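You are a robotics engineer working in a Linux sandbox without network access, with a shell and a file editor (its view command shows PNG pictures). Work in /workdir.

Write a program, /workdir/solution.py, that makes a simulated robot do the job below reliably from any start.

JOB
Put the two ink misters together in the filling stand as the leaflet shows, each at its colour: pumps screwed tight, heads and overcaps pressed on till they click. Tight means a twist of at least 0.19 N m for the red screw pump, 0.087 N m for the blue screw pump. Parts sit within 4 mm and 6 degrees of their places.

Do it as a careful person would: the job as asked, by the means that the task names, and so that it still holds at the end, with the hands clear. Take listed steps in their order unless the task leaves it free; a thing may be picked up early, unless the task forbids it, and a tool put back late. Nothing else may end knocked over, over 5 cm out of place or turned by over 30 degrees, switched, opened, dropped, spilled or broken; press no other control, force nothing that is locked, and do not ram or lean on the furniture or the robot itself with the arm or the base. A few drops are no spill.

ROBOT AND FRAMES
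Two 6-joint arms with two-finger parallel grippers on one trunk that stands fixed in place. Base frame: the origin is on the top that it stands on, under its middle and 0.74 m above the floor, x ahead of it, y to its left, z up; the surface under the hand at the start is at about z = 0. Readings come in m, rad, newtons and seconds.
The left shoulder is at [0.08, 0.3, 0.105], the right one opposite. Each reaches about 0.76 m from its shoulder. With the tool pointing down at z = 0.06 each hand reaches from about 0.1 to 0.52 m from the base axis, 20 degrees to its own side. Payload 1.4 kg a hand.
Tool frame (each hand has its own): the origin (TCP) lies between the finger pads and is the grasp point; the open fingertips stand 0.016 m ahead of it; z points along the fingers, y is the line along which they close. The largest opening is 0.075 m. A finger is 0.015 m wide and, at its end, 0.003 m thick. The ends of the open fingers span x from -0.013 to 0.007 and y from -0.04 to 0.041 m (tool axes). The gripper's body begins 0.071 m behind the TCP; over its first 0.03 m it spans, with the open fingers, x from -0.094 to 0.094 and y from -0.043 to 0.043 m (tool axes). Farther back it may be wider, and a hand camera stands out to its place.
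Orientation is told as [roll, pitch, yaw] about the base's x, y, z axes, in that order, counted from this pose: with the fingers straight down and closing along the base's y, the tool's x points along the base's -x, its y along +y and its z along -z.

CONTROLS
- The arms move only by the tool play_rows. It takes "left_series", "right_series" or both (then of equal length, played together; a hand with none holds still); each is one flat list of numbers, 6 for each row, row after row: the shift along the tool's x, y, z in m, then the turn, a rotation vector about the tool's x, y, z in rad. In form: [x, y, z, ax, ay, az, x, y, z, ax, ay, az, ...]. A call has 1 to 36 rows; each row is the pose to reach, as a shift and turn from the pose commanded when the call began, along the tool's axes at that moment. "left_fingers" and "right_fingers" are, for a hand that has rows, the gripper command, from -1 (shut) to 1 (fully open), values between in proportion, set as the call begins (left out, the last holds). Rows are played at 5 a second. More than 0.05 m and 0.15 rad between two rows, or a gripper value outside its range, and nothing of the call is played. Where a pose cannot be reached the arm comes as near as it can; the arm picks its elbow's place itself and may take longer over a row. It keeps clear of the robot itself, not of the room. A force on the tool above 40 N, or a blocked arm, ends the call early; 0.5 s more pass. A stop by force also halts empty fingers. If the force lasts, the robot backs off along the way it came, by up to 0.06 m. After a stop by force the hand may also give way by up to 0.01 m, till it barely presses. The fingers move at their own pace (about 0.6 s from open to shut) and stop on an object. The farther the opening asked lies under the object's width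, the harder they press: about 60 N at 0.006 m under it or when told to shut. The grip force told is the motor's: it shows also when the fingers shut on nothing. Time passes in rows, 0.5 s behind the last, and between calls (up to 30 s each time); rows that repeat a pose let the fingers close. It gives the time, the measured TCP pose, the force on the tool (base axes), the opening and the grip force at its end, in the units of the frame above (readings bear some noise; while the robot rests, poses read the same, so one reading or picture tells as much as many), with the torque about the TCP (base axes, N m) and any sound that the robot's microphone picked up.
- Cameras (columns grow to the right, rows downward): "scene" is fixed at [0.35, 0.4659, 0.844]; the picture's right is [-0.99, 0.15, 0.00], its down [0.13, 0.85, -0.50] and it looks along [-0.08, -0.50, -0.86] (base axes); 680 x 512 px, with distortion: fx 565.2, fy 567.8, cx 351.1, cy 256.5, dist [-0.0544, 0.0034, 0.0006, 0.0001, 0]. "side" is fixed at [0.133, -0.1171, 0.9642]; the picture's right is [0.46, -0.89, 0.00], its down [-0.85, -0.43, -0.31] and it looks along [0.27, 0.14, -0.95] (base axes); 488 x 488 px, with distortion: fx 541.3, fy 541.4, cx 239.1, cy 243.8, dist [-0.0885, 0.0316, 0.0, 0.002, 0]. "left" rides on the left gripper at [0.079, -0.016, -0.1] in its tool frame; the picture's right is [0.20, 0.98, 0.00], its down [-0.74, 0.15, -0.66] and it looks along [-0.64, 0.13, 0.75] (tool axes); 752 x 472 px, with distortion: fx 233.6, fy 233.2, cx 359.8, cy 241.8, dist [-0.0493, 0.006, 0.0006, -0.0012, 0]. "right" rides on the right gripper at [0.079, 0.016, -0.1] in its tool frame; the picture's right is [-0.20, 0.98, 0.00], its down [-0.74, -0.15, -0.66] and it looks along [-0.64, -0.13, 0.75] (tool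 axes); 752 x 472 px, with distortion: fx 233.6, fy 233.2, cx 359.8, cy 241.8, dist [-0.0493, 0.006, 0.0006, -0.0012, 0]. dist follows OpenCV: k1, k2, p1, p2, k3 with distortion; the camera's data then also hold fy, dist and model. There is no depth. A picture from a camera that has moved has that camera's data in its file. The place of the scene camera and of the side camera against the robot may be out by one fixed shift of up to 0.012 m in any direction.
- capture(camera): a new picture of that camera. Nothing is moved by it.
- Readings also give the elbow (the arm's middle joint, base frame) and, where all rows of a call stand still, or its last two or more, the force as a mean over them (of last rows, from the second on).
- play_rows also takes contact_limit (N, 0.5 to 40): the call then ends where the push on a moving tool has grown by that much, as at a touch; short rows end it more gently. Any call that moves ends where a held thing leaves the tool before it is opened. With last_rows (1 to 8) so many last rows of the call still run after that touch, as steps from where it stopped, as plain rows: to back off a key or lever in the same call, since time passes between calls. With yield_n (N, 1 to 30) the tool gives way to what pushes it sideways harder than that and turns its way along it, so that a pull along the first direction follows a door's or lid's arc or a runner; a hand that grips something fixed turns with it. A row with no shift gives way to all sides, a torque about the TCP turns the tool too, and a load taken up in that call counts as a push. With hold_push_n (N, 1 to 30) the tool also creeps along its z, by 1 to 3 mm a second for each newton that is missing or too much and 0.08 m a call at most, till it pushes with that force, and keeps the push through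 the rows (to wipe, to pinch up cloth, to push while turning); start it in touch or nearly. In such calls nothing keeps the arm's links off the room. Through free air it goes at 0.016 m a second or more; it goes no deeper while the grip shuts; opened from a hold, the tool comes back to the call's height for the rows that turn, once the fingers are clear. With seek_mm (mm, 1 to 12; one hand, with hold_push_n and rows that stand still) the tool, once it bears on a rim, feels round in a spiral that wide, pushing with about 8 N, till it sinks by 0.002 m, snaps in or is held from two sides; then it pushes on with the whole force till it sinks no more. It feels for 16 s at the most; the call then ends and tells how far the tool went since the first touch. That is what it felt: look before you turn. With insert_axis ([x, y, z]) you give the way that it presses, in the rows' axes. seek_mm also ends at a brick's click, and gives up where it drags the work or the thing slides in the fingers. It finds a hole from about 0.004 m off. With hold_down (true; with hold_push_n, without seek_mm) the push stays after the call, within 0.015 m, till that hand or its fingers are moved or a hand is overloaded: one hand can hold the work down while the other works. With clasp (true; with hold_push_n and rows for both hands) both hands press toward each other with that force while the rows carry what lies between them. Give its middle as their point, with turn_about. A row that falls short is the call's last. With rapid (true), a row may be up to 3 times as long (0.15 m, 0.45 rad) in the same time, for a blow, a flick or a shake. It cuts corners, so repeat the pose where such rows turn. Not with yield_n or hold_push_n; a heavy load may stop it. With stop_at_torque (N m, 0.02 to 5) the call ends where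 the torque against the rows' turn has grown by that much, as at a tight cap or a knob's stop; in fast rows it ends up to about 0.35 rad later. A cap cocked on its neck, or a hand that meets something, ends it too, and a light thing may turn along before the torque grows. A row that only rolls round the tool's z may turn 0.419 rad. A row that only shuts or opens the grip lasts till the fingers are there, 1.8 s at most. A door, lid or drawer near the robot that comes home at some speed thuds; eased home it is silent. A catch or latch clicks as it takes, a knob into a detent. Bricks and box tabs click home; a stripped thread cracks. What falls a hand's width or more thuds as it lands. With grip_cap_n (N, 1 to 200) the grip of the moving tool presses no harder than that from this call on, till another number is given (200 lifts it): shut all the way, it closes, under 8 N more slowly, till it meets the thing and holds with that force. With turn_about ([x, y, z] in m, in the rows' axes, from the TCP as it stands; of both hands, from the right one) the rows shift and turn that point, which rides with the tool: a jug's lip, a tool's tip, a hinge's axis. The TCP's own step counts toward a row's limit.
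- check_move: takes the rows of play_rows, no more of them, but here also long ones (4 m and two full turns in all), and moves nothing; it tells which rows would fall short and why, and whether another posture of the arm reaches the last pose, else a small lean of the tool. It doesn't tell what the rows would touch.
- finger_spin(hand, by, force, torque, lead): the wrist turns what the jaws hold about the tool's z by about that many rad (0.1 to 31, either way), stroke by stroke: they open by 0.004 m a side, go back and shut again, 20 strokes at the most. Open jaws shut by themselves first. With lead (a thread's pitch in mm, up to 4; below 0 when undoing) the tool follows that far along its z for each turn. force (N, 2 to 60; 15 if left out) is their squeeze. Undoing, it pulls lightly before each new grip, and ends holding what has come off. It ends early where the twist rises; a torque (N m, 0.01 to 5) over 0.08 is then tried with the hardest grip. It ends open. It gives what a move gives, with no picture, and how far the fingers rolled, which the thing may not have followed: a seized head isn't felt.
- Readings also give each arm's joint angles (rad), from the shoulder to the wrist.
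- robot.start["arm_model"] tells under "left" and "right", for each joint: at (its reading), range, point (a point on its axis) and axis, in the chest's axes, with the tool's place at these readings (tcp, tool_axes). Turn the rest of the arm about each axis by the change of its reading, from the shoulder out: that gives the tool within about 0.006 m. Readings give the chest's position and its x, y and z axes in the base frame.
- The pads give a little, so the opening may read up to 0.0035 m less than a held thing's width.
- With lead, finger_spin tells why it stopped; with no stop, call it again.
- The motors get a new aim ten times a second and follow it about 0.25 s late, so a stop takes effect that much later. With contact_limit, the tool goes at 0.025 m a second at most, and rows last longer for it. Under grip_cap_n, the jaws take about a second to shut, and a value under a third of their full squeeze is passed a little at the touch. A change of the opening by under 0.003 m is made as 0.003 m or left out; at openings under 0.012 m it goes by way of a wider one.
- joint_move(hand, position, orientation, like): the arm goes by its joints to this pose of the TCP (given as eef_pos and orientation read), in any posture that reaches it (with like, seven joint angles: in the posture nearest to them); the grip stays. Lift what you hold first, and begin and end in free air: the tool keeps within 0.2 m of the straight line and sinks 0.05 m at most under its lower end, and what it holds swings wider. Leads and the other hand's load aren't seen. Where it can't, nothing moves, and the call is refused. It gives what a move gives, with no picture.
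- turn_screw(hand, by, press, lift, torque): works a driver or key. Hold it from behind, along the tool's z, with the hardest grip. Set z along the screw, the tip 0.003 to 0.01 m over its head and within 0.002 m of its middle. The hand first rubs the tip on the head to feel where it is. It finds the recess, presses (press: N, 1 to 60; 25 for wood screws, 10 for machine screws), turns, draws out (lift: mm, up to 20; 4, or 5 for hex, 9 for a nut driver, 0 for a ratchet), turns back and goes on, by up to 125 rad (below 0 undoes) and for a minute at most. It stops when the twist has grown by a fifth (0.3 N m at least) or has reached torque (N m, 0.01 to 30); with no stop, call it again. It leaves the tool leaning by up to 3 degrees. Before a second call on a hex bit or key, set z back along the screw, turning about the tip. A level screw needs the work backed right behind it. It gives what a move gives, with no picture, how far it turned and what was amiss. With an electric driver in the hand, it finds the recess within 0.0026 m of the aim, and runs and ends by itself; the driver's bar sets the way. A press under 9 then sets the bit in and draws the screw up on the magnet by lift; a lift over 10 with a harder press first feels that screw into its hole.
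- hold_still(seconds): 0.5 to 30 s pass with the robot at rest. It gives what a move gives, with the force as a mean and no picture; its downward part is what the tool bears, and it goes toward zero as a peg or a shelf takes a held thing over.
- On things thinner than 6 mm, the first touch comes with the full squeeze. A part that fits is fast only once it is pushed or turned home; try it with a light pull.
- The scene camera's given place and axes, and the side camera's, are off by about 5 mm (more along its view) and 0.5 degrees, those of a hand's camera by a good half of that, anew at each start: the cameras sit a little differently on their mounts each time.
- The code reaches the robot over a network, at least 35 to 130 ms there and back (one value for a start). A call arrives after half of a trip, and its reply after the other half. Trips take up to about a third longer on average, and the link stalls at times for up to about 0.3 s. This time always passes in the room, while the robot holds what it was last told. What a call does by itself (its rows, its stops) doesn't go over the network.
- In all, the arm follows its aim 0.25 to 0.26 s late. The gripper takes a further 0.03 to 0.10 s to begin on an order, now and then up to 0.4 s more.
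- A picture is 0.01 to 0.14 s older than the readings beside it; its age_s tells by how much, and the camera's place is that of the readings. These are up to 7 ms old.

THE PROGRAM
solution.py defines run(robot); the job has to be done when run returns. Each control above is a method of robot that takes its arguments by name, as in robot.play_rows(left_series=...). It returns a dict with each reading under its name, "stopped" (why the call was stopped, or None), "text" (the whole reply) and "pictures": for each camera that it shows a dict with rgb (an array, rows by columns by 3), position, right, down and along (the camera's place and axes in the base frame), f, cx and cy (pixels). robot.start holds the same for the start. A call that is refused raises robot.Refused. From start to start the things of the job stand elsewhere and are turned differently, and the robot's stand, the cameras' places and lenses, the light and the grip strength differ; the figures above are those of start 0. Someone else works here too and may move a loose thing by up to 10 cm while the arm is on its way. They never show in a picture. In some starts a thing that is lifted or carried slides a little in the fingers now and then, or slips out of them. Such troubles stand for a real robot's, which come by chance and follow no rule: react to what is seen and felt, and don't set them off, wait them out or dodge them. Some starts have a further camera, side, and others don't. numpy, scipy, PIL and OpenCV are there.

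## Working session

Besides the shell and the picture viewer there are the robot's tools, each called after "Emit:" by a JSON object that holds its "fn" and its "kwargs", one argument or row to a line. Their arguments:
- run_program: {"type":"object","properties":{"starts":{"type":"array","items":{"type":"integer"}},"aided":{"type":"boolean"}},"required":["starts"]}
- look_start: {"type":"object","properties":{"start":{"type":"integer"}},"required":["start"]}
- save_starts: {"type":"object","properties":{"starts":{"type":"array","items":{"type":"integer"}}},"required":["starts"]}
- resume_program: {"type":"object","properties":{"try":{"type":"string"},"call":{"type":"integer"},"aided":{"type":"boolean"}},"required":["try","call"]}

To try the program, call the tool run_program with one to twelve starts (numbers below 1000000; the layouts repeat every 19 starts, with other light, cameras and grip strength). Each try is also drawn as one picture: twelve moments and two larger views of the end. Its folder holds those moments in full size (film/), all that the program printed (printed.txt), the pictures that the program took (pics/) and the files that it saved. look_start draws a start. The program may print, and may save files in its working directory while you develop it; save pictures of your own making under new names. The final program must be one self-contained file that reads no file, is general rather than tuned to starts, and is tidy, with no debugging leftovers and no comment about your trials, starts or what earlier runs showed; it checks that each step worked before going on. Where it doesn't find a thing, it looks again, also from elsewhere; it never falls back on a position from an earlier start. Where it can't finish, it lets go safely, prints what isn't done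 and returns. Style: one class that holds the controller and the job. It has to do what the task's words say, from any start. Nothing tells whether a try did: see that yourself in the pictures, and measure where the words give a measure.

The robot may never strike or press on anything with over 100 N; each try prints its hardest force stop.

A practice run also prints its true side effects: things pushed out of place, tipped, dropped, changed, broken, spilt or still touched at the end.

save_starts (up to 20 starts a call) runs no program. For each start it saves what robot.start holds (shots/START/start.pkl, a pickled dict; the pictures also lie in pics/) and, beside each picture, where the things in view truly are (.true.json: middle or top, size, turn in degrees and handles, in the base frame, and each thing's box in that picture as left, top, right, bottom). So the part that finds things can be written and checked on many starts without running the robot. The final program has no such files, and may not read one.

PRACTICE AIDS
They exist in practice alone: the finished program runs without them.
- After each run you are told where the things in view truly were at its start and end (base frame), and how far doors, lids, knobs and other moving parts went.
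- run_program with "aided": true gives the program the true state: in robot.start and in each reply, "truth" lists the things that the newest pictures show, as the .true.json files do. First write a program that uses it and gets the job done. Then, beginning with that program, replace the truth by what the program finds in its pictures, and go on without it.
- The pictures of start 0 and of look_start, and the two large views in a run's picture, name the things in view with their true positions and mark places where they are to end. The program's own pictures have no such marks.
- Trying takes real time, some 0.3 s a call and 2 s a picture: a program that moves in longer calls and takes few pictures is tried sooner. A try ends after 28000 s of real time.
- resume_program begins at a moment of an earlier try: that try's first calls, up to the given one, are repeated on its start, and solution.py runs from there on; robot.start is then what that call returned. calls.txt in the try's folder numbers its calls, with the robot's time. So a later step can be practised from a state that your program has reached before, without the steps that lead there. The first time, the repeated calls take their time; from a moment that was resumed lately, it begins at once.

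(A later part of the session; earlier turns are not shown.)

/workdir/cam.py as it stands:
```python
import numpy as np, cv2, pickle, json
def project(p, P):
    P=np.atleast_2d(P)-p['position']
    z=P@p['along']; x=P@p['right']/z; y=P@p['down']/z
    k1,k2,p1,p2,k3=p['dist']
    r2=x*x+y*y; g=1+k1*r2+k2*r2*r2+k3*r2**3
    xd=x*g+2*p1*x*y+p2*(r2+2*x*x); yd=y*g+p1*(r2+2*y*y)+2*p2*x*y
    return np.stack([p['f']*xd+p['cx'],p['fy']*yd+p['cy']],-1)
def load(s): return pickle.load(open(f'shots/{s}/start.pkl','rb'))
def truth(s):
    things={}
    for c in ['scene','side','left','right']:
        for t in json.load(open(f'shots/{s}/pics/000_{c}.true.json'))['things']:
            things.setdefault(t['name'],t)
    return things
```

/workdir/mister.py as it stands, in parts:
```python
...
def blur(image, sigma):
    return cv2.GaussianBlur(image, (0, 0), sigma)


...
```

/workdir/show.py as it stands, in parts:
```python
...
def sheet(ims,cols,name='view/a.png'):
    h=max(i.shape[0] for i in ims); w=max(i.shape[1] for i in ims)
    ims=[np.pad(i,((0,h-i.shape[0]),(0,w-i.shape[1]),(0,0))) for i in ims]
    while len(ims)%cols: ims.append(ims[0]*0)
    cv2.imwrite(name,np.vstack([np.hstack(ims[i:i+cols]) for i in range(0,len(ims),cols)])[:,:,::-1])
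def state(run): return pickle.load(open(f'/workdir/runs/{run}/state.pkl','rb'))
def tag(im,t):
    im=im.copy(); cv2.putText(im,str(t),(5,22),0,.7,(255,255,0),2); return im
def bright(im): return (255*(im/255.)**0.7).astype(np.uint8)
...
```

```bash
cd /workdir && cat runs/022_start0/log.txt | grep -v "look\|place\| at " | cut -c1-190; python -c "
from show import *
s=state('022_start0'); v=[x for x in s['shown'] if x.camera!='scene']
sheet([tag(cv2.resize(bright(x.rgb)[110:280,280:450],None,fx=2,fy=2),x.n) for x in [v[i] for i in (0,1,3,-1)]],4)
"
```

```text
grip 0.0396 0.0 [  0.47  -0.48 106.32]
0 0 [[1, 0, 0, -1], [0, 2, -1, 2], [-23, -24, -27, -29], [107, 107, 107, 106], [40, 40, 40, 40]]
  Y [('stand', -3.0, 0, 0.038, [0.315, 0.053]), ('bottle', 95.0, 0, 0.098, [0.27, 0.062]), ('pump', -53.0, 0, 0.119, [0.27, 0.062])]
grip 0.0184 60.2 [ -0.33   0.15 105.45]
12 200 [[17, 17, 18, 16], [21, 26, 17, 20], [-50, -45, -41, -45], [104, 104, 104, 104], [18, 18, 18, 18]]
  Y [('stand', -3.0, 0, 0.038, [0.315, 0.053]), ('bottle', 7.0, 0, 0.098, [0.27, 0.063]), ('pump', -142.0, 0, 0.119, [0.27, 0.063])]
grip 0.0184 60.5 [  0.4    0.28 104.37]
20 200 [[23, 23, 24, 24], [25, 26, 25, 21], [-47, -46, -44, -52], [101, 102, 102, 102], [18, 18, 18, 18]]
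  Y [('stand', -3.0, 0, 0.038, [0.315, 0.053]), ('bottle', -82.0, 0, 0.098, [0.27, 0.063]), ('pump', 130.0, 0, 0.119, [0.27, 0.063])]
grip 0.0184 59.8 [ -0.5   -1.25 106.54]
26 200 [[27, 28, 29, 28], [37, 28, 33, 42], [-57, -56, -59, -72], [100, 99, 99, 99], [18, 18, 18, 18]]
  Y [('stand', -3.0, 0, 0.038, [0.315, 0.053]), ('bottle', -162.0, 0, 0.098, [0.269, 0.062]), ('pump', 43.0, 0, 0.119, [0.269, 0.062])]
grip 0.0184 60.6 [  0.2    1.07 105.33]
32 200 [[33, 32, 35, 35], [45, 44, 49, 47], [-71, -67, -78, -79], [99, 98, 98, 98], [18, 18, 18, 18]]
  Y [('stand', -3.0, 0, 0.038, [0.315, 0.053]), ('bottle', 112.0, 0, 0.098, [0.27, 0.064]), ('pump', -44.0, 0, 0.119, [0.27, 0.064])]
grip 0.0184 29.7 [ -0.46   0.1  105.61]
26 30 [[27, 26, 27, 29], [32, 38, 29, 34], [-51, -61, -60, -61], [98, 98, 97, 97], [18, 18, 18, 18]]
  Y [('stand', -3.0, 0, 0.038, [0.315, 0.053]), ('bottle', 31.0, 0, 0.098, [0.27, 0.065]), ('pump', -124.0, 0, 0.119, [0.27, 0.065])]
grip 0.0184 17.1 [  0.02   0.59 105.56]
26 20 [[25, 27, 28, 27], [33, 24, 33, 34], [-48, -52, -55, -60], [96, 96, 96, 96], [18, 18, 18, 18]]
  Y [('stand', -3.0, 0, 0.038, [0.315, 0.053]), ('bottle', -56.0, 0, 0.098, [0.271, 0.065]), ('pump', 149.0, 0, 0.119, [0.271, 0.065])]
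grip 0.0184 59.9 [ -0.01  -0.08 105.35]
36 200 [[35, 36, 39, 38], [49, 31, 39, 43], [-76, -59, -64, -70], [98, 98, 98, 98], [18, 18, 18, 18]]
  Y [('stand', -3.0, 0, 0.038, [0.315, 0.053]), ('bottle', -144.0, 0, 0.098, [0.271, 0.065]), ('pump', 61.0, 0, 0.119, [0.271, 0.065])]
```

View /workdir/view/a.png

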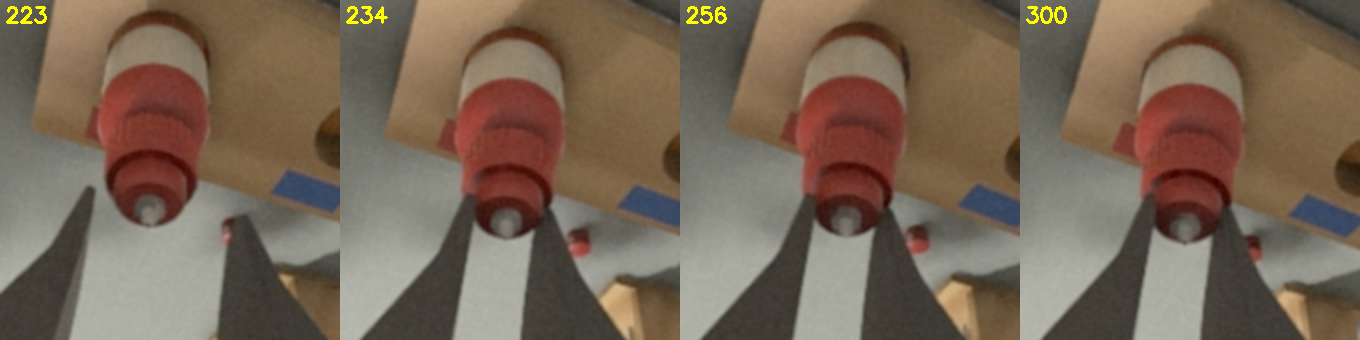

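```bash
cd /workdir && df -h . | tail -1 && du -sh runs && python - <<'EOF'
from show import *
s=state('020_start0')
print([ (k,v) for n,a,r in s['calls'] if 'snap' in r['text'] for k,v in r.items() if k in('heard','stopped','sound')], [list(r) for n,a,r in s['calls'] if 'snap' in r['text']])
from cam import truth
from mister import *
np.set_printoptions(precision=2,suppress=True,linewidth=200)
for st in (0,11,12):
    s=state('006_start%d'%st); print(st,[a.errors[:3]*1000 for a in s['arms'].values()])
    ims=[]
    for v in s['views'][6:10]:
        rgb=blur(v.rgb.astype(np.float32),0.7); m=rgb.mean(2)+12
        a=rgb@np.float32([.55,-1,.45])/m; b=rgb@np.float32([0,-1,1])/m
        im=np.zeros_like(v.rgb)+v.rgb//3; im[a>0.2]=(255,0,0); im[b>0.2]=(0,100,255); im[(b<-0.2)&(a<0.2)]=(200,160,0)
        ims.append(cv2.resize(im,None,fx=.5,fy=.5,interpolation=cv2.INTER_AREA))
        print('  med',np.median(a),np.median(b[np.abs(b)<.2]),'red',np.median(a[a>.2]),'blue',np.median(b[b>.2]),'wood',np.median(b[b<-.2]))
    globals().setdefault('A',[]).extend(ims)
sheet(A,4)
EOF
```

```text
/dev/vda        252G  2.4G   79G   3% /
857M	runs
[('stopped', None), ('heard', 'snap')] [['stopped', 'text', 'time_s', 'left_eef_pos', 'left_orientation', 'left_force', 'left_moment', 'left_opening', 'left_grip_force', 'left_joint angles', 'left_elbow', 'right_eef_pos', 'right_orientation', 'right_force', 'right_moment', 'right_opening', 'right_grip_force', 'right_joint angles', 'right_elbow', "left joints allow a turn about the tool's z of", 'chest position', 'chest axes', 'heard', 'truth']]
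0 [array([-7.66,  1.63, -3.63]), array([ 8.64,  5.12, -5.59])]
  med -0.01377039 -0.08704928 red 0.4479672 blue 0.40476587 wood -0.29961526
  med -0.0066442424 -0.08931875 red 0.44361645 blue 0.42461944 wood -0.3074052
  med -0.01074178 -0.09291898 red 0.46912763 blue 0.3873805 wood -0.25685495
  med -0.0056734923 -0.08643134 red 0.5157064 blue 0.38628018 wood -0.3148035
11 [array([ 7.84, 10.46, -2.97]), array([-9.52,  9.78, -2.22])]
  med -0.025832567 -0.08969037 red 0.45629686 blue 0.40675703 wood -0.31240588
  med -0.022391941 -0.069755495 red 0.46056488 blue 0.44892508 wood -0.29495716
  med -0.026346475 -0.09846329 red 0.43786788 blue 0.39295757 wood -0.30792752
  med -0.01790801 -0.07118807 red 0.43367505 blue 0.48496422 wood -0.30511868
12 [array([-2.25,  9.34, -3.57]), array([ 0.13, -9.12, -3.67])]
  med -0.010374963 -0.06977507 red 0.4858781 blue 0.43659756 wood -0.2828772
  med -0.0031554438 -0.06925154 red 0.43800056 blue 0.43736205 wood -0.29084516
  med -0.007100264 -0.07812226 red 0.42278093 blue 0.42888916 wood -0.24644467
  med -0.002427998 -0.06467479 red 0.45795408 blue 0.3876531 wood -0.2945245
```

View /workdir/view/a.png

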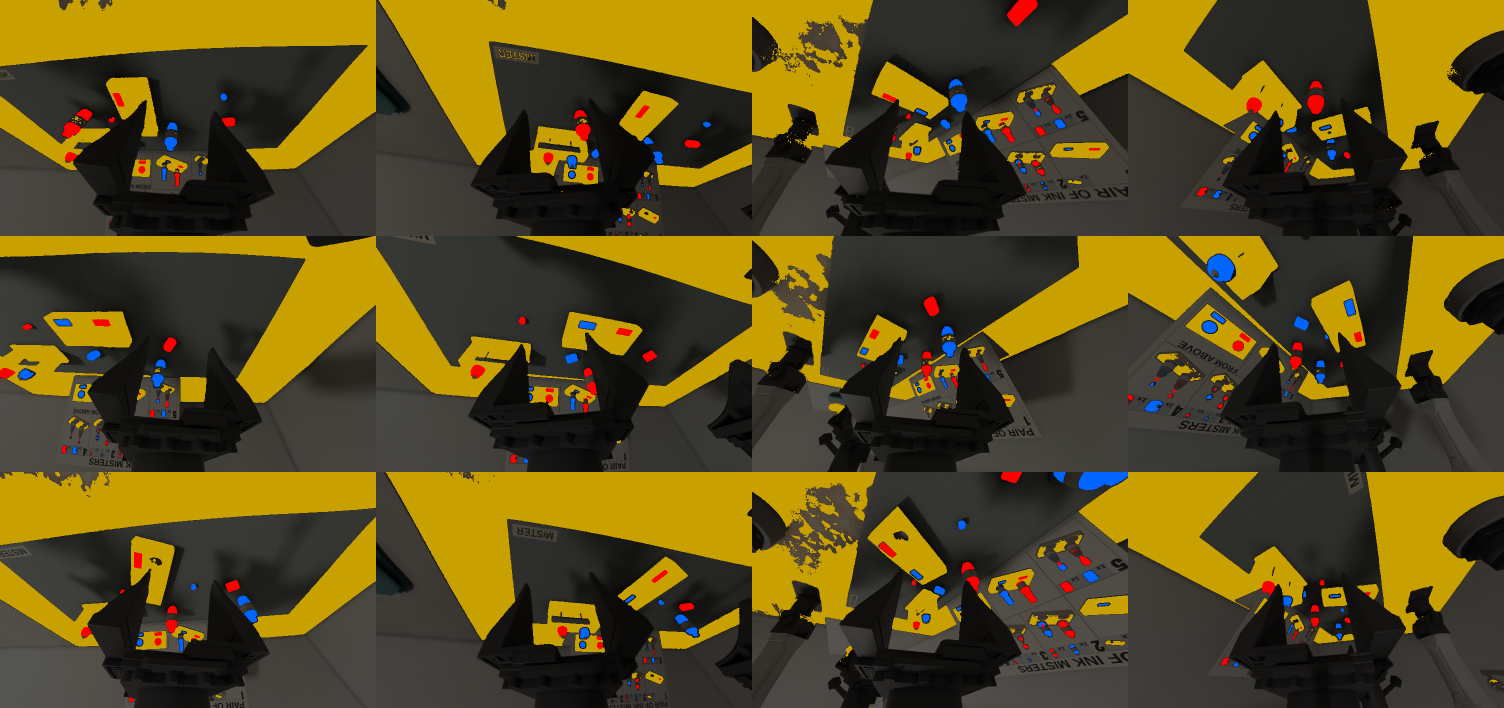

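```bash
cd /workdir && ls && wc -l src/*.py devbase.py show.py cam.py && cat src/10_head.py
```

```text
__pycache__
an1.py
an2.py
an3.py
an4.py
an5.py
build.sh
cam.py
dev.py
devbase.py
grid.py
kin.py
mister.py
pics
runs
shots
show.py
solution.py
src
start0
view
  157 src/10_head.py
  170 src/20_view.py
  159 src/50_control.py
   88 devbase.py
   25 show.py
   15 cam.py
  614 total
"""Puts the two ink misters together in the filling stand."""
from types import SimpleNamespace as Record

import cv2
import numpy as np

HANDS = ("left", "right")
JOINTS = [0, 1, 3, 4, 5, 6]
UP = np.array([0.0, 0.0, 1.0])
DOWN = np.diag([-1.0, 1.0, -1.0])
MAT_Z = 0.008
GRID = 0.02

# Joint friction as the lag it causes (rad), and signs that make the joints' shaking cancel at the tool.
FRICTION = np.array([0.006, 0.014, 0.015, 0.011, 0.012, 0.011])
SHAKE = np.array([1, 1, -1, 1, 1, 1]) * FRICTION
LINK_MASSES = (1.24, 0.85, 0.46, 0.35, 0.6)
WRIST = np.array([-0.044, 0.0, -0.165])

# Errors of an arm: base shift and turn, joint zeros, sag, backlash, gear ratio, camera shift and turn.
ERROR_MEAN = np.r_[0, 0, -0.002, 0, -0.012, 0, np.zeros(6), 0, 0.001, 0.0006, 0.0055, 0.004, 0,
                   -0.003, -0.0008, -0.0005, -0.0004, -0.0018, -0.0012, np.zeros(12)]
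ERROR_SPREAD = np.r_[0.02, 0.02, 0.003, 0.005, 0.008, 0.3, 0.006, 0.006, 0.006, 0.03, 0.03, 0.03,
                     1e-5, 0.0005, 0.0005, 0.002, 0.002, 1e-5, [0.0006] * 6, [0.004] * 6,
                     [0.003] * 3, [0.005] * 3]
SURVEY = ((0.28, 0.32, 0.165, -0.3, 0.05, 0), (0.25, 0.3, 0.17, 0.6, 0.1, 0), (0.22, 0.27, 0.17, -0.7, 0.1, -0.3),
          (0.22, 0.17, 0.165, -0.3, 0.05, -0.5), (0.3, 0.16, 0.175, -1.2, 0.25, -0.9), (0.38, 0.22, 0.165, -1.5, 0.2, 0.3),
          (0.36, 0.3, 0.17, -0.8, 0.3, -0.6), (0.26, 0.36, 0.165, -0.6, 0.05, 0))
POSE_NOISE = np.diag([0.0005, 0.0005, 0.0003, 0.0012, 0.001, 0.0015]) ** 2


# ---------------------------------------------------------------- geometry

def unit(v):
    v = np.asarray(v, float)
    return v / np.maximum(np.linalg.norm(v, axis=-1, keepdims=True), 1e-12)


def turn(w):
    """Rotation matrices of rotation vectors."""
    w = np.asarray(w, float)
    angle = np.linalg.norm(w, axis=-1)[..., None, None]
    k = np.cross(np.eye(3), unit(w)[..., None, :])
    return np.eye(3) + np.sin(angle) * k + (1 - np.cos(angle)) * (k @ k)


def turn_of(r):
    """Rotation vectors of rotation matrices."""
    v = np.stack([r[..., 2, 1] - r[..., 1, 2], r[..., 0, 2] - r[..., 2, 0], r[..., 1, 0] - r[..., 0, 1]], -1) / 2
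    angle = np.arctan2(np.linalg.norm(v, axis=-1), (np.trace(r, axis1=-2, axis2=-1) - 1) / 2)
    return unit(v) * angle[..., None]


def inverse(r):
    return np.swapaxes(r, -1, -2)


def apply(r, v):
    return (r @ np.asarray(v, float)[..., None])[..., 0]


def about(axis, angle):
    return turn(np.asarray(angle, float)[..., None] * np.eye(3)[axis])


def nearest_rotation(m):
    u, _, vt = np.linalg.svd(m)
    return u @ vt


def wrap(x, period):
    return (x + period / 2) % period - period / 2


# ---------------------------------------------------------------- arms

def make_arm(start, hand):
    model = start["arm_model"][hand]
    chest, axes = np.array(start["chest position"]), nearest_rotation(np.array(start["chest axes"]).T)
    return Record(at=np.array(model["at"])[JOINTS], limits=np.array(model["range"])[JOINTS],
                  points=np.array(model["point"])[JOINTS] @ axes.T + chest,
                  axes=unit(np.array(model["axis"])[JOINTS] @ axes.T),
                  tcp=axes @ model["tcp"] + chest, tool=axes @ nearest_rotation(np.array(model["tool_axes"]).T),
                  errors=ERROR_MEAN.copy(), spread=np.diag(ERROR_SPREAD ** 2), shots=[])


def chain(arm, q):
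    """The tool's place and axes, and a point and the direction of every joint's axis."""
    steps = turn(arm.axes * (q - arm.at)[..., None])
    r, t = np.eye(3), np.zeros(np.shape(q)[:-1] + (3,))
    points, axes = [], []
    for i in range(6):
        points.append(apply(r, arm.points[i]) + t)
        r = r @ steps[..., i, :, :]
        axes.append(apply(r, arm.axes[i]))
        t = points[-1] - apply(r, arm.points[i])
    return apply(r, arm.tcp) + t, r @ arm.tool, np.stack(points, -2), np.stack(axes, -2)


def jacobian(p, points, axes):
    return inverse(np.concatenate([np.cross(axes, p[..., None, :] - points), axes], -1))


def gravity_torques(arm, q):
    p, r, points, axes = chain(arm, q)
    centres = [(points[..., i, :] + points[..., i + 1, :]) / 2 for i in range(1, 5)]
    centres.append(points[..., 5, :] + 0.04 * r[..., 2])
    torques = np.zeros(np.shape(q))
    for k, (centre, mass) in enumerate(zip(centres, LINK_MASSES)):
        moments = np.cross(centre[..., None, :] - points, -9.81 * mass * UP)
        torques[..., :k + 2] += (moments * axes).sum(-1)[..., :k + 2]
    return torques


def true_chain(arm, q, play=0.0):
    """Like chain, with the arm's calibrated errors; play tells which side of its backlash a joint is on."""
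    e = arm.errors
    p, r, points, axes = chain(arm, q + e[6:12] + e[12:18] * gravity_torques(arm, q) + e[18:24] * play
                               + e[24:30] * (q - arm.at))
    tilt = turn(e[3:6])
    return p @ tilt.T + e[:3], tilt @ r, points @ tilt.T + e[:3], axes @ tilt.T


def solve_joints(arm, p, r, q=None, model=true_chain, rounds=12):
    """Joint angles for tool poses, and how far (rad) they stay inside their limits; below 0 is out of reach."""
    p = np.asarray(p, float)
    shape = np.broadcast_shapes(p.shape[:-1], r.shape[:-2])
    if q is None:
        q = np.broadcast_to(arm.at, shape + (6,)).copy()
        wrist = p + apply(r, WRIST) - arm.points[0]
        rest = arm.points[4] - arm.points[0]
        swing = np.arctan2(wrist[..., 1], wrist[..., 0]) - np.arctan2(rest[1], rest[0])
        spin = inverse(about(2, swing) @ arm.tool) @ r
        q[..., 0] += swing * arm.axes[0, 2]
        q[..., 5] += (np.arctan2(spin[..., 1, 0] - spin[..., 0, 1], spin[..., 0, 0] + spin[..., 1, 1])
                      * (arm.axes[5] @ arm.tool[:, 2]))
    weights = np.array([1, 1, 1, 0.2, 0.2, 0.2])
    for _ in range(rounds):
        p1, r1, points, axes = model(arm, q)
        miss = np.concatenate([p - p1, turn_of(r @ inverse(r1))], -1) * weights
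        if np.abs(miss).max() < 1e-5:
            break
        j = jacobian(p1, points, axes) * weights[:, None]
        step = apply(inverse(j), np.linalg.solve(j @ inverse(j) + 2e-6 * np.eye(6), miss[..., None])[..., 0])
        q = q + step * np.minimum(1, 0.5 / (np.abs(step).max(-1, keepdims=True) + 1e-12))
    room = np.minimum(q - arm.limits[:, 0], arm.limits[:, 1] - q).min(-1)
    return q, np.where(np.linalg.norm(miss, axis=-1) < 3e-4, room, -1.0)


def hand_pose(heading, lean=0.0, lean_heading=None):
    """Tool axes with the camera looking toward heading and the fingers leaning from straight down."""
    heading = np.asarray(heading, float)
    way = heading if lean_heading is None else np.asarray(lean_heading, float)
    axis = np.stack([np.sin(way), -np.cos(way), 0 * way], -1)
    return turn(axis * np.asarray(lean, float)[..., None]) @ about(2, heading) @ DOWN
```

```bash
cd /workdir && cat src/20_view.py
```

```text
# ---------------------------------------------------------------- pictures

def make_view(camera, picture):
    lens = np.array([[picture["f"], 0, picture["cx"]], [0, picture.get("fy", picture["f"]), picture["cy"]], [0, 0, 1.0]])
    axes = nearest_rotation(np.array([picture["right"], picture["down"], picture["along"]]).T)
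    return Record(camera=camera, rgb=np.ascontiguousarray(picture["rgb"]), t=np.array(picture["position"], float),
                  r=axes, lens=lens, dist=np.array(picture.get("dist", np.zeros(5)), float))


def to_pixels(view, c):
    z = np.maximum(c[..., 2], 1e-3)
    x, y = c[..., 0] / z, c[..., 1] / z
    k1, k2, p1, p2, k3 = view.dist
    s = np.minimum(x * x + y * y, 4.5)
    gain = 1 + s * (k1 + s * (k2 + s * k3))
    u = x * gain + 2 * p1 * x * y + p2 * (s + 2 * np.minimum(x * x, 4.5))
    v = y * gain + 2 * p2 * x * y + p1 * (s + 2 * np.minimum(y * y, 4.5))
    return np.stack([view.lens[0, 0] * u + view.lens[0, 2], view.lens[1, 1] * v + view.lens[1, 2]], -1)


def project(view, points):
    return to_pixels(view, (points - view.t) @ view.r)


def rays(view, pixels):
    """Directions of the lines of sight through pixels."""
    pixels = np.asarray(pixels, float).reshape(-1, 1, 2)
    if not len(pixels):
        return np.zeros((0, 3))
    xy = cv2.undistortPointsIter(pixels, view.lens, view.dist, None, None, (3, 30, 1e-6))[:, 0]
    return unit(np.c_[xy, np.ones(len(xy))]) @ view.r.T


def at_height(view, directions, z):
    return view.t + directions * ((z - view.t[2]) / np.minimum(directions[:, 2], -1e-3))[:, None]


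def sample(image, pixels):
    """The image's values at sub-pixel places, zero outside."""
    flat = np.clip(pixels.reshape(-1, 2), -9, 9999).astype(np.float32)
    padded = np.vstack([flat, np.zeros((1000 - len(flat) % 1000, 2), np.float32)]).reshape(-1, 1000, 2)
    values = cv2.remap(image, padded, None, cv2.INTER_LINEAR, borderMode=cv2.BORDER_CONSTANT)
    return values.reshape(-1, *image.shape[2:])[:len(flat)].reshape(pixels.shape[:-1] + image.shape[2:])


def blur(image, sigma):
    return cv2.GaussianBlur(image, (0, 0), sigma)


def grow(mask, pixels):
    return cv2.dilate(mask.astype(np.uint8), np.ones((2 * pixels + 1,) * 2, np.uint8)) > 0


# ---------------------------------------------------------------- the board's grid as a gauge

def grid_lines(view):
    """The strength of thin bright lines on plain grey ground, and where that ground is."""
    rgb = view.rgb.astype(np.float32)
    tone = np.log(blur(rgb, 1.5) + 4)
    grey = np.log(rgb @ np.float32([0.3, 0.5, 0.2]) + 4)
    smooth = blur(grey, 1.5)
    plain = ((np.abs(tone[..., 0] - tone[..., 1] + 0.03) < 0.16) & (np.abs(tone[..., 2] - tone[..., 1] + 0.04) < 0.2)
             & (tone[..., 1] > 3.3) & (np.hypot(cv2.Sobel(smooth, -1, 1, 0), cv2.Sobel(smooth, -1, 0, 1)) < 0.24))
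    plain = (~grow(~plain, 4)).astype(np.float32)
    plain[:3], plain[-3:], plain[:, :3], plain[:, -3:] = 0, 0, 0, 0
    return (blur(grey, 0.8) - blur(grey, 2.5)) * plain, plain


def search_grid(view, lines, plain, span, yaw_span):
    """Turns and lifts the view till the lines it sees are evenly spaced, then shifts it onto the nearest ones."""
    noise = np.sqrt(blur(lines ** 2, 15) / np.maximum(blur(plain, 15), 0.05))
    directions = rays(view, np.argwhere((lines > 1.6 * noise) & (plain > 0))[:, ::-1])
    directions = directions[np.linalg.norm(at_height(view, directions, MAT_Z) - view.t, axis=1) < 0.4]
    if len(directions) < 200:
        return 0.0
    directions = directions[::len(directions) // 2000 + 1].astype(np.float32)

    def waves(tries):
        d = (about(2, tries[:, 2]) @ turn(tries[:, :3] * [1, 1, 0])).astype(np.float32) @ directions.T
        scale = ((MAT_Z - view.t[2]) * (1 + tries[:, 3]) * 2 * np.pi / GRID).astype(np.float32)
        phase = d[:, :2] / np.minimum(d[:, 2:], -1e-3) * scale[:, None, None]
        return np.cos(phase).mean(2) + 1j * np.sin(phase).mean(2)

    def best_of(tries):
        found = np.concatenate([waves(tries[i:i + 200]) for i in range(0, len(tries), 200)])
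        k = np.sqrt(np.abs(found)).sum(1).argmax()
        return tries[k], found[k]

    tilts, yaws = (np.arange(-np.ceil(s / 0.025), np.ceil(s / 0.025) + 1) * 0.025 for s in (span, yaw_span))
    best, wave = best_of(np.array(np.meshgrid(tilts, tilts, yaws, [-0.04, 0, 0.04])).reshape(4, -1).T)
    for step in (0.012, 0.012, 0.006, 0.006, 0.003):
        best, wave = best_of(best + np.array(np.meshgrid(*[[-step, 0, step]] * 4)).reshape(4, -1).T)
    view.r = about(2, best[2]) @ turn(best[:3] * [1, 1, 0]) @ view.r
    view.t = view.t + np.r_[wrap(-np.angle(wave) * GRID / 2 / np.pi - view.t[:2], GRID), (view.t[2] - MAT_Z) * best[3]]
    return np.abs(wave).min() * np.sqrt(len(directions))


def fit_grid(view, lines, plain, spread):
    """Refines the view's pose on the grid's lines. Returns the information matrix, or None if too few are seen."""
    nodes = np.array(np.meshgrid(np.arange(-19, 20), np.arange(-19, 20), [0])).reshape(3, -1).T
    nodes = (nodes + np.round(view.t / GRID) * [1, 1, 0]) * GRID + MAT_Z * UP
    ways = np.repeat(np.eye(3)[:2], len(nodes), 0)
    middles = np.vstack([nodes, nodes]) + ways * GRID / 2
    seen = ((sample(plain, project(view, middles)) > 0.5) & ((middles - view.t) @ view.r[:, 2] > 0.03)
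            & (np.linalg.norm(middles - view.t, axis=1) < 0.45))
    middles, ways = middles[seen], ways[seen]
    if len(middles) < 12:
        return None
    t0, r0, stiffness = view.t, view.r, np.linalg.inv(spread)
    for reach in (5, 3, 2):
        along = project(view, middles[:, None] + ways[:, None] * np.linspace(-0.009, 0.009, 19)[:, None])
        length = np.linalg.norm(along[:, -1] - along[:, 0], axis=1)
        normals = unit(along[:, -1] - along[:, 0])[:, ::-1] * [-1, 1]
        offsets = np.arange(-reach - 0.5, reach + 0.51, 0.5)
        probes = along[:, :, None] + normals[:, None, None] * offsets[:, None]
        profile = sample(lines, probes).mean(1)
        k = profile[:, 1:-1].argmax(1) + 1
        before, peak, after = (profile[np.arange(len(k)), k + i] for i in (-1, 0, 1))
        found = offsets[k] + np.clip((before - after) / np.minimum(before - 2 * peak + after, -1e-9), -2, 2) / 4
        target = (along[:, 9] * normals).sum(1) + found
        good = (peak > 0.003) & (peak >= before) & (peak >= after) & (length > 7)
        good &= sample(plain, probes).mean((1, 2)) > 0.7
        trust = good * np.clip(peak / 0.012, 0, 1) ** 2 * np.clip(length / 20, 0, 1) / 0.35 ** 2
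        for _ in range(4):
            c = (middles - view.t) @ view.r
            pixels = to_pixels(view, c)
            miss = target - (pixels * normals).sum(1)
            slope = np.stack([((to_pixels(view, c + 1e-5 * e) - pixels) * normals).sum(1) / 1e-5
                              for e in np.eye(3)], 1) @ view.r.T
            j = np.c_[-slope, np.cross(slope, middles - view.t)]
            weights = trust / (1 + (4 * miss / reach) ** 2) ** 2
            information = j.T @ (j * weights[:, None])
            drift = np.r_[view.t - t0, turn_of(view.r @ r0.T)]
            step = np.linalg.solve(information + stiffness, j.T @ (weights * miss) - stiffness @ drift)
            view.t, view.r = view.t + step[:3], turn(step[3:]) @ view.r
    view.hits = int((good & (np.abs(miss) < 0.6)).sum()), int(good.sum())
    if view.hits[0] < 12 or view.hits[0] < 0.62 * view.hits[1]:
        view.t, view.r = t0, r0
        return None
    return information


def camera_pose(arm, shot):
    """Where a hand's camera truly is for the joint readings of a shot, and how that depends on the arm's errors."""
    e = arm.errors
    p, r, points, axes = true_chain(arm, shot.q, shot.play)
    t = p + apply(r, shot.mount_t + e[30:33])
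    joints = jacobian(t, points, axes)
    j = np.zeros(np.shape(t)[:-1] + (6, 36))
    j[..., :6] = np.eye(6)
    j[..., :3, 3:6] = -np.cross(np.eye(3), (t - e[:3])[..., None, :])
    for k, factor in enumerate((np.ones(6), gravity_torques(arm, shot.q), shot.play, shot.q - arm.at)):
        j[..., 6 * k + 6:6 * k + 12] = joints * factor[..., None, :]
    j[..., :3, 30:33] = j[..., 3:, 33:] = r
    return t, r @ turn(e[33:]) @ shot.mount_r, j


def calibrate(arm, rounds=3):
    """Fits the arm's errors to all its shots. The frame of the job is that of the board's grid."""
    shots = Record(**{key: np.array([vars(shot)[key] for shot in arm.shots]) for key in vars(arm.shots[0])})
    weights = np.linalg.inv(np.linalg.inv(shots.information + np.eye(6)) + POSE_NOISE)
    for _ in range(rounds):
        t, r, j = camera_pose(arm, shots)
        miss = np.c_[shots.t - t, turn_of(shots.r @ inverse(r))]
        trust = weights / (1 + (miss * apply(weights, miss)).sum(1) / 40)[:, None, None]
        arm.spread = np.linalg.inv((inverse(j) @ trust @ j).sum(0) + np.diag(ERROR_SPREAD ** -2))
        arm.errors = arm.errors + arm.spread @ (apply(inverse(j) @ trust, miss).sum(0)
                                                - (arm.errors - ERROR_MEAN) / ERROR_SPREAD ** 2)
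```

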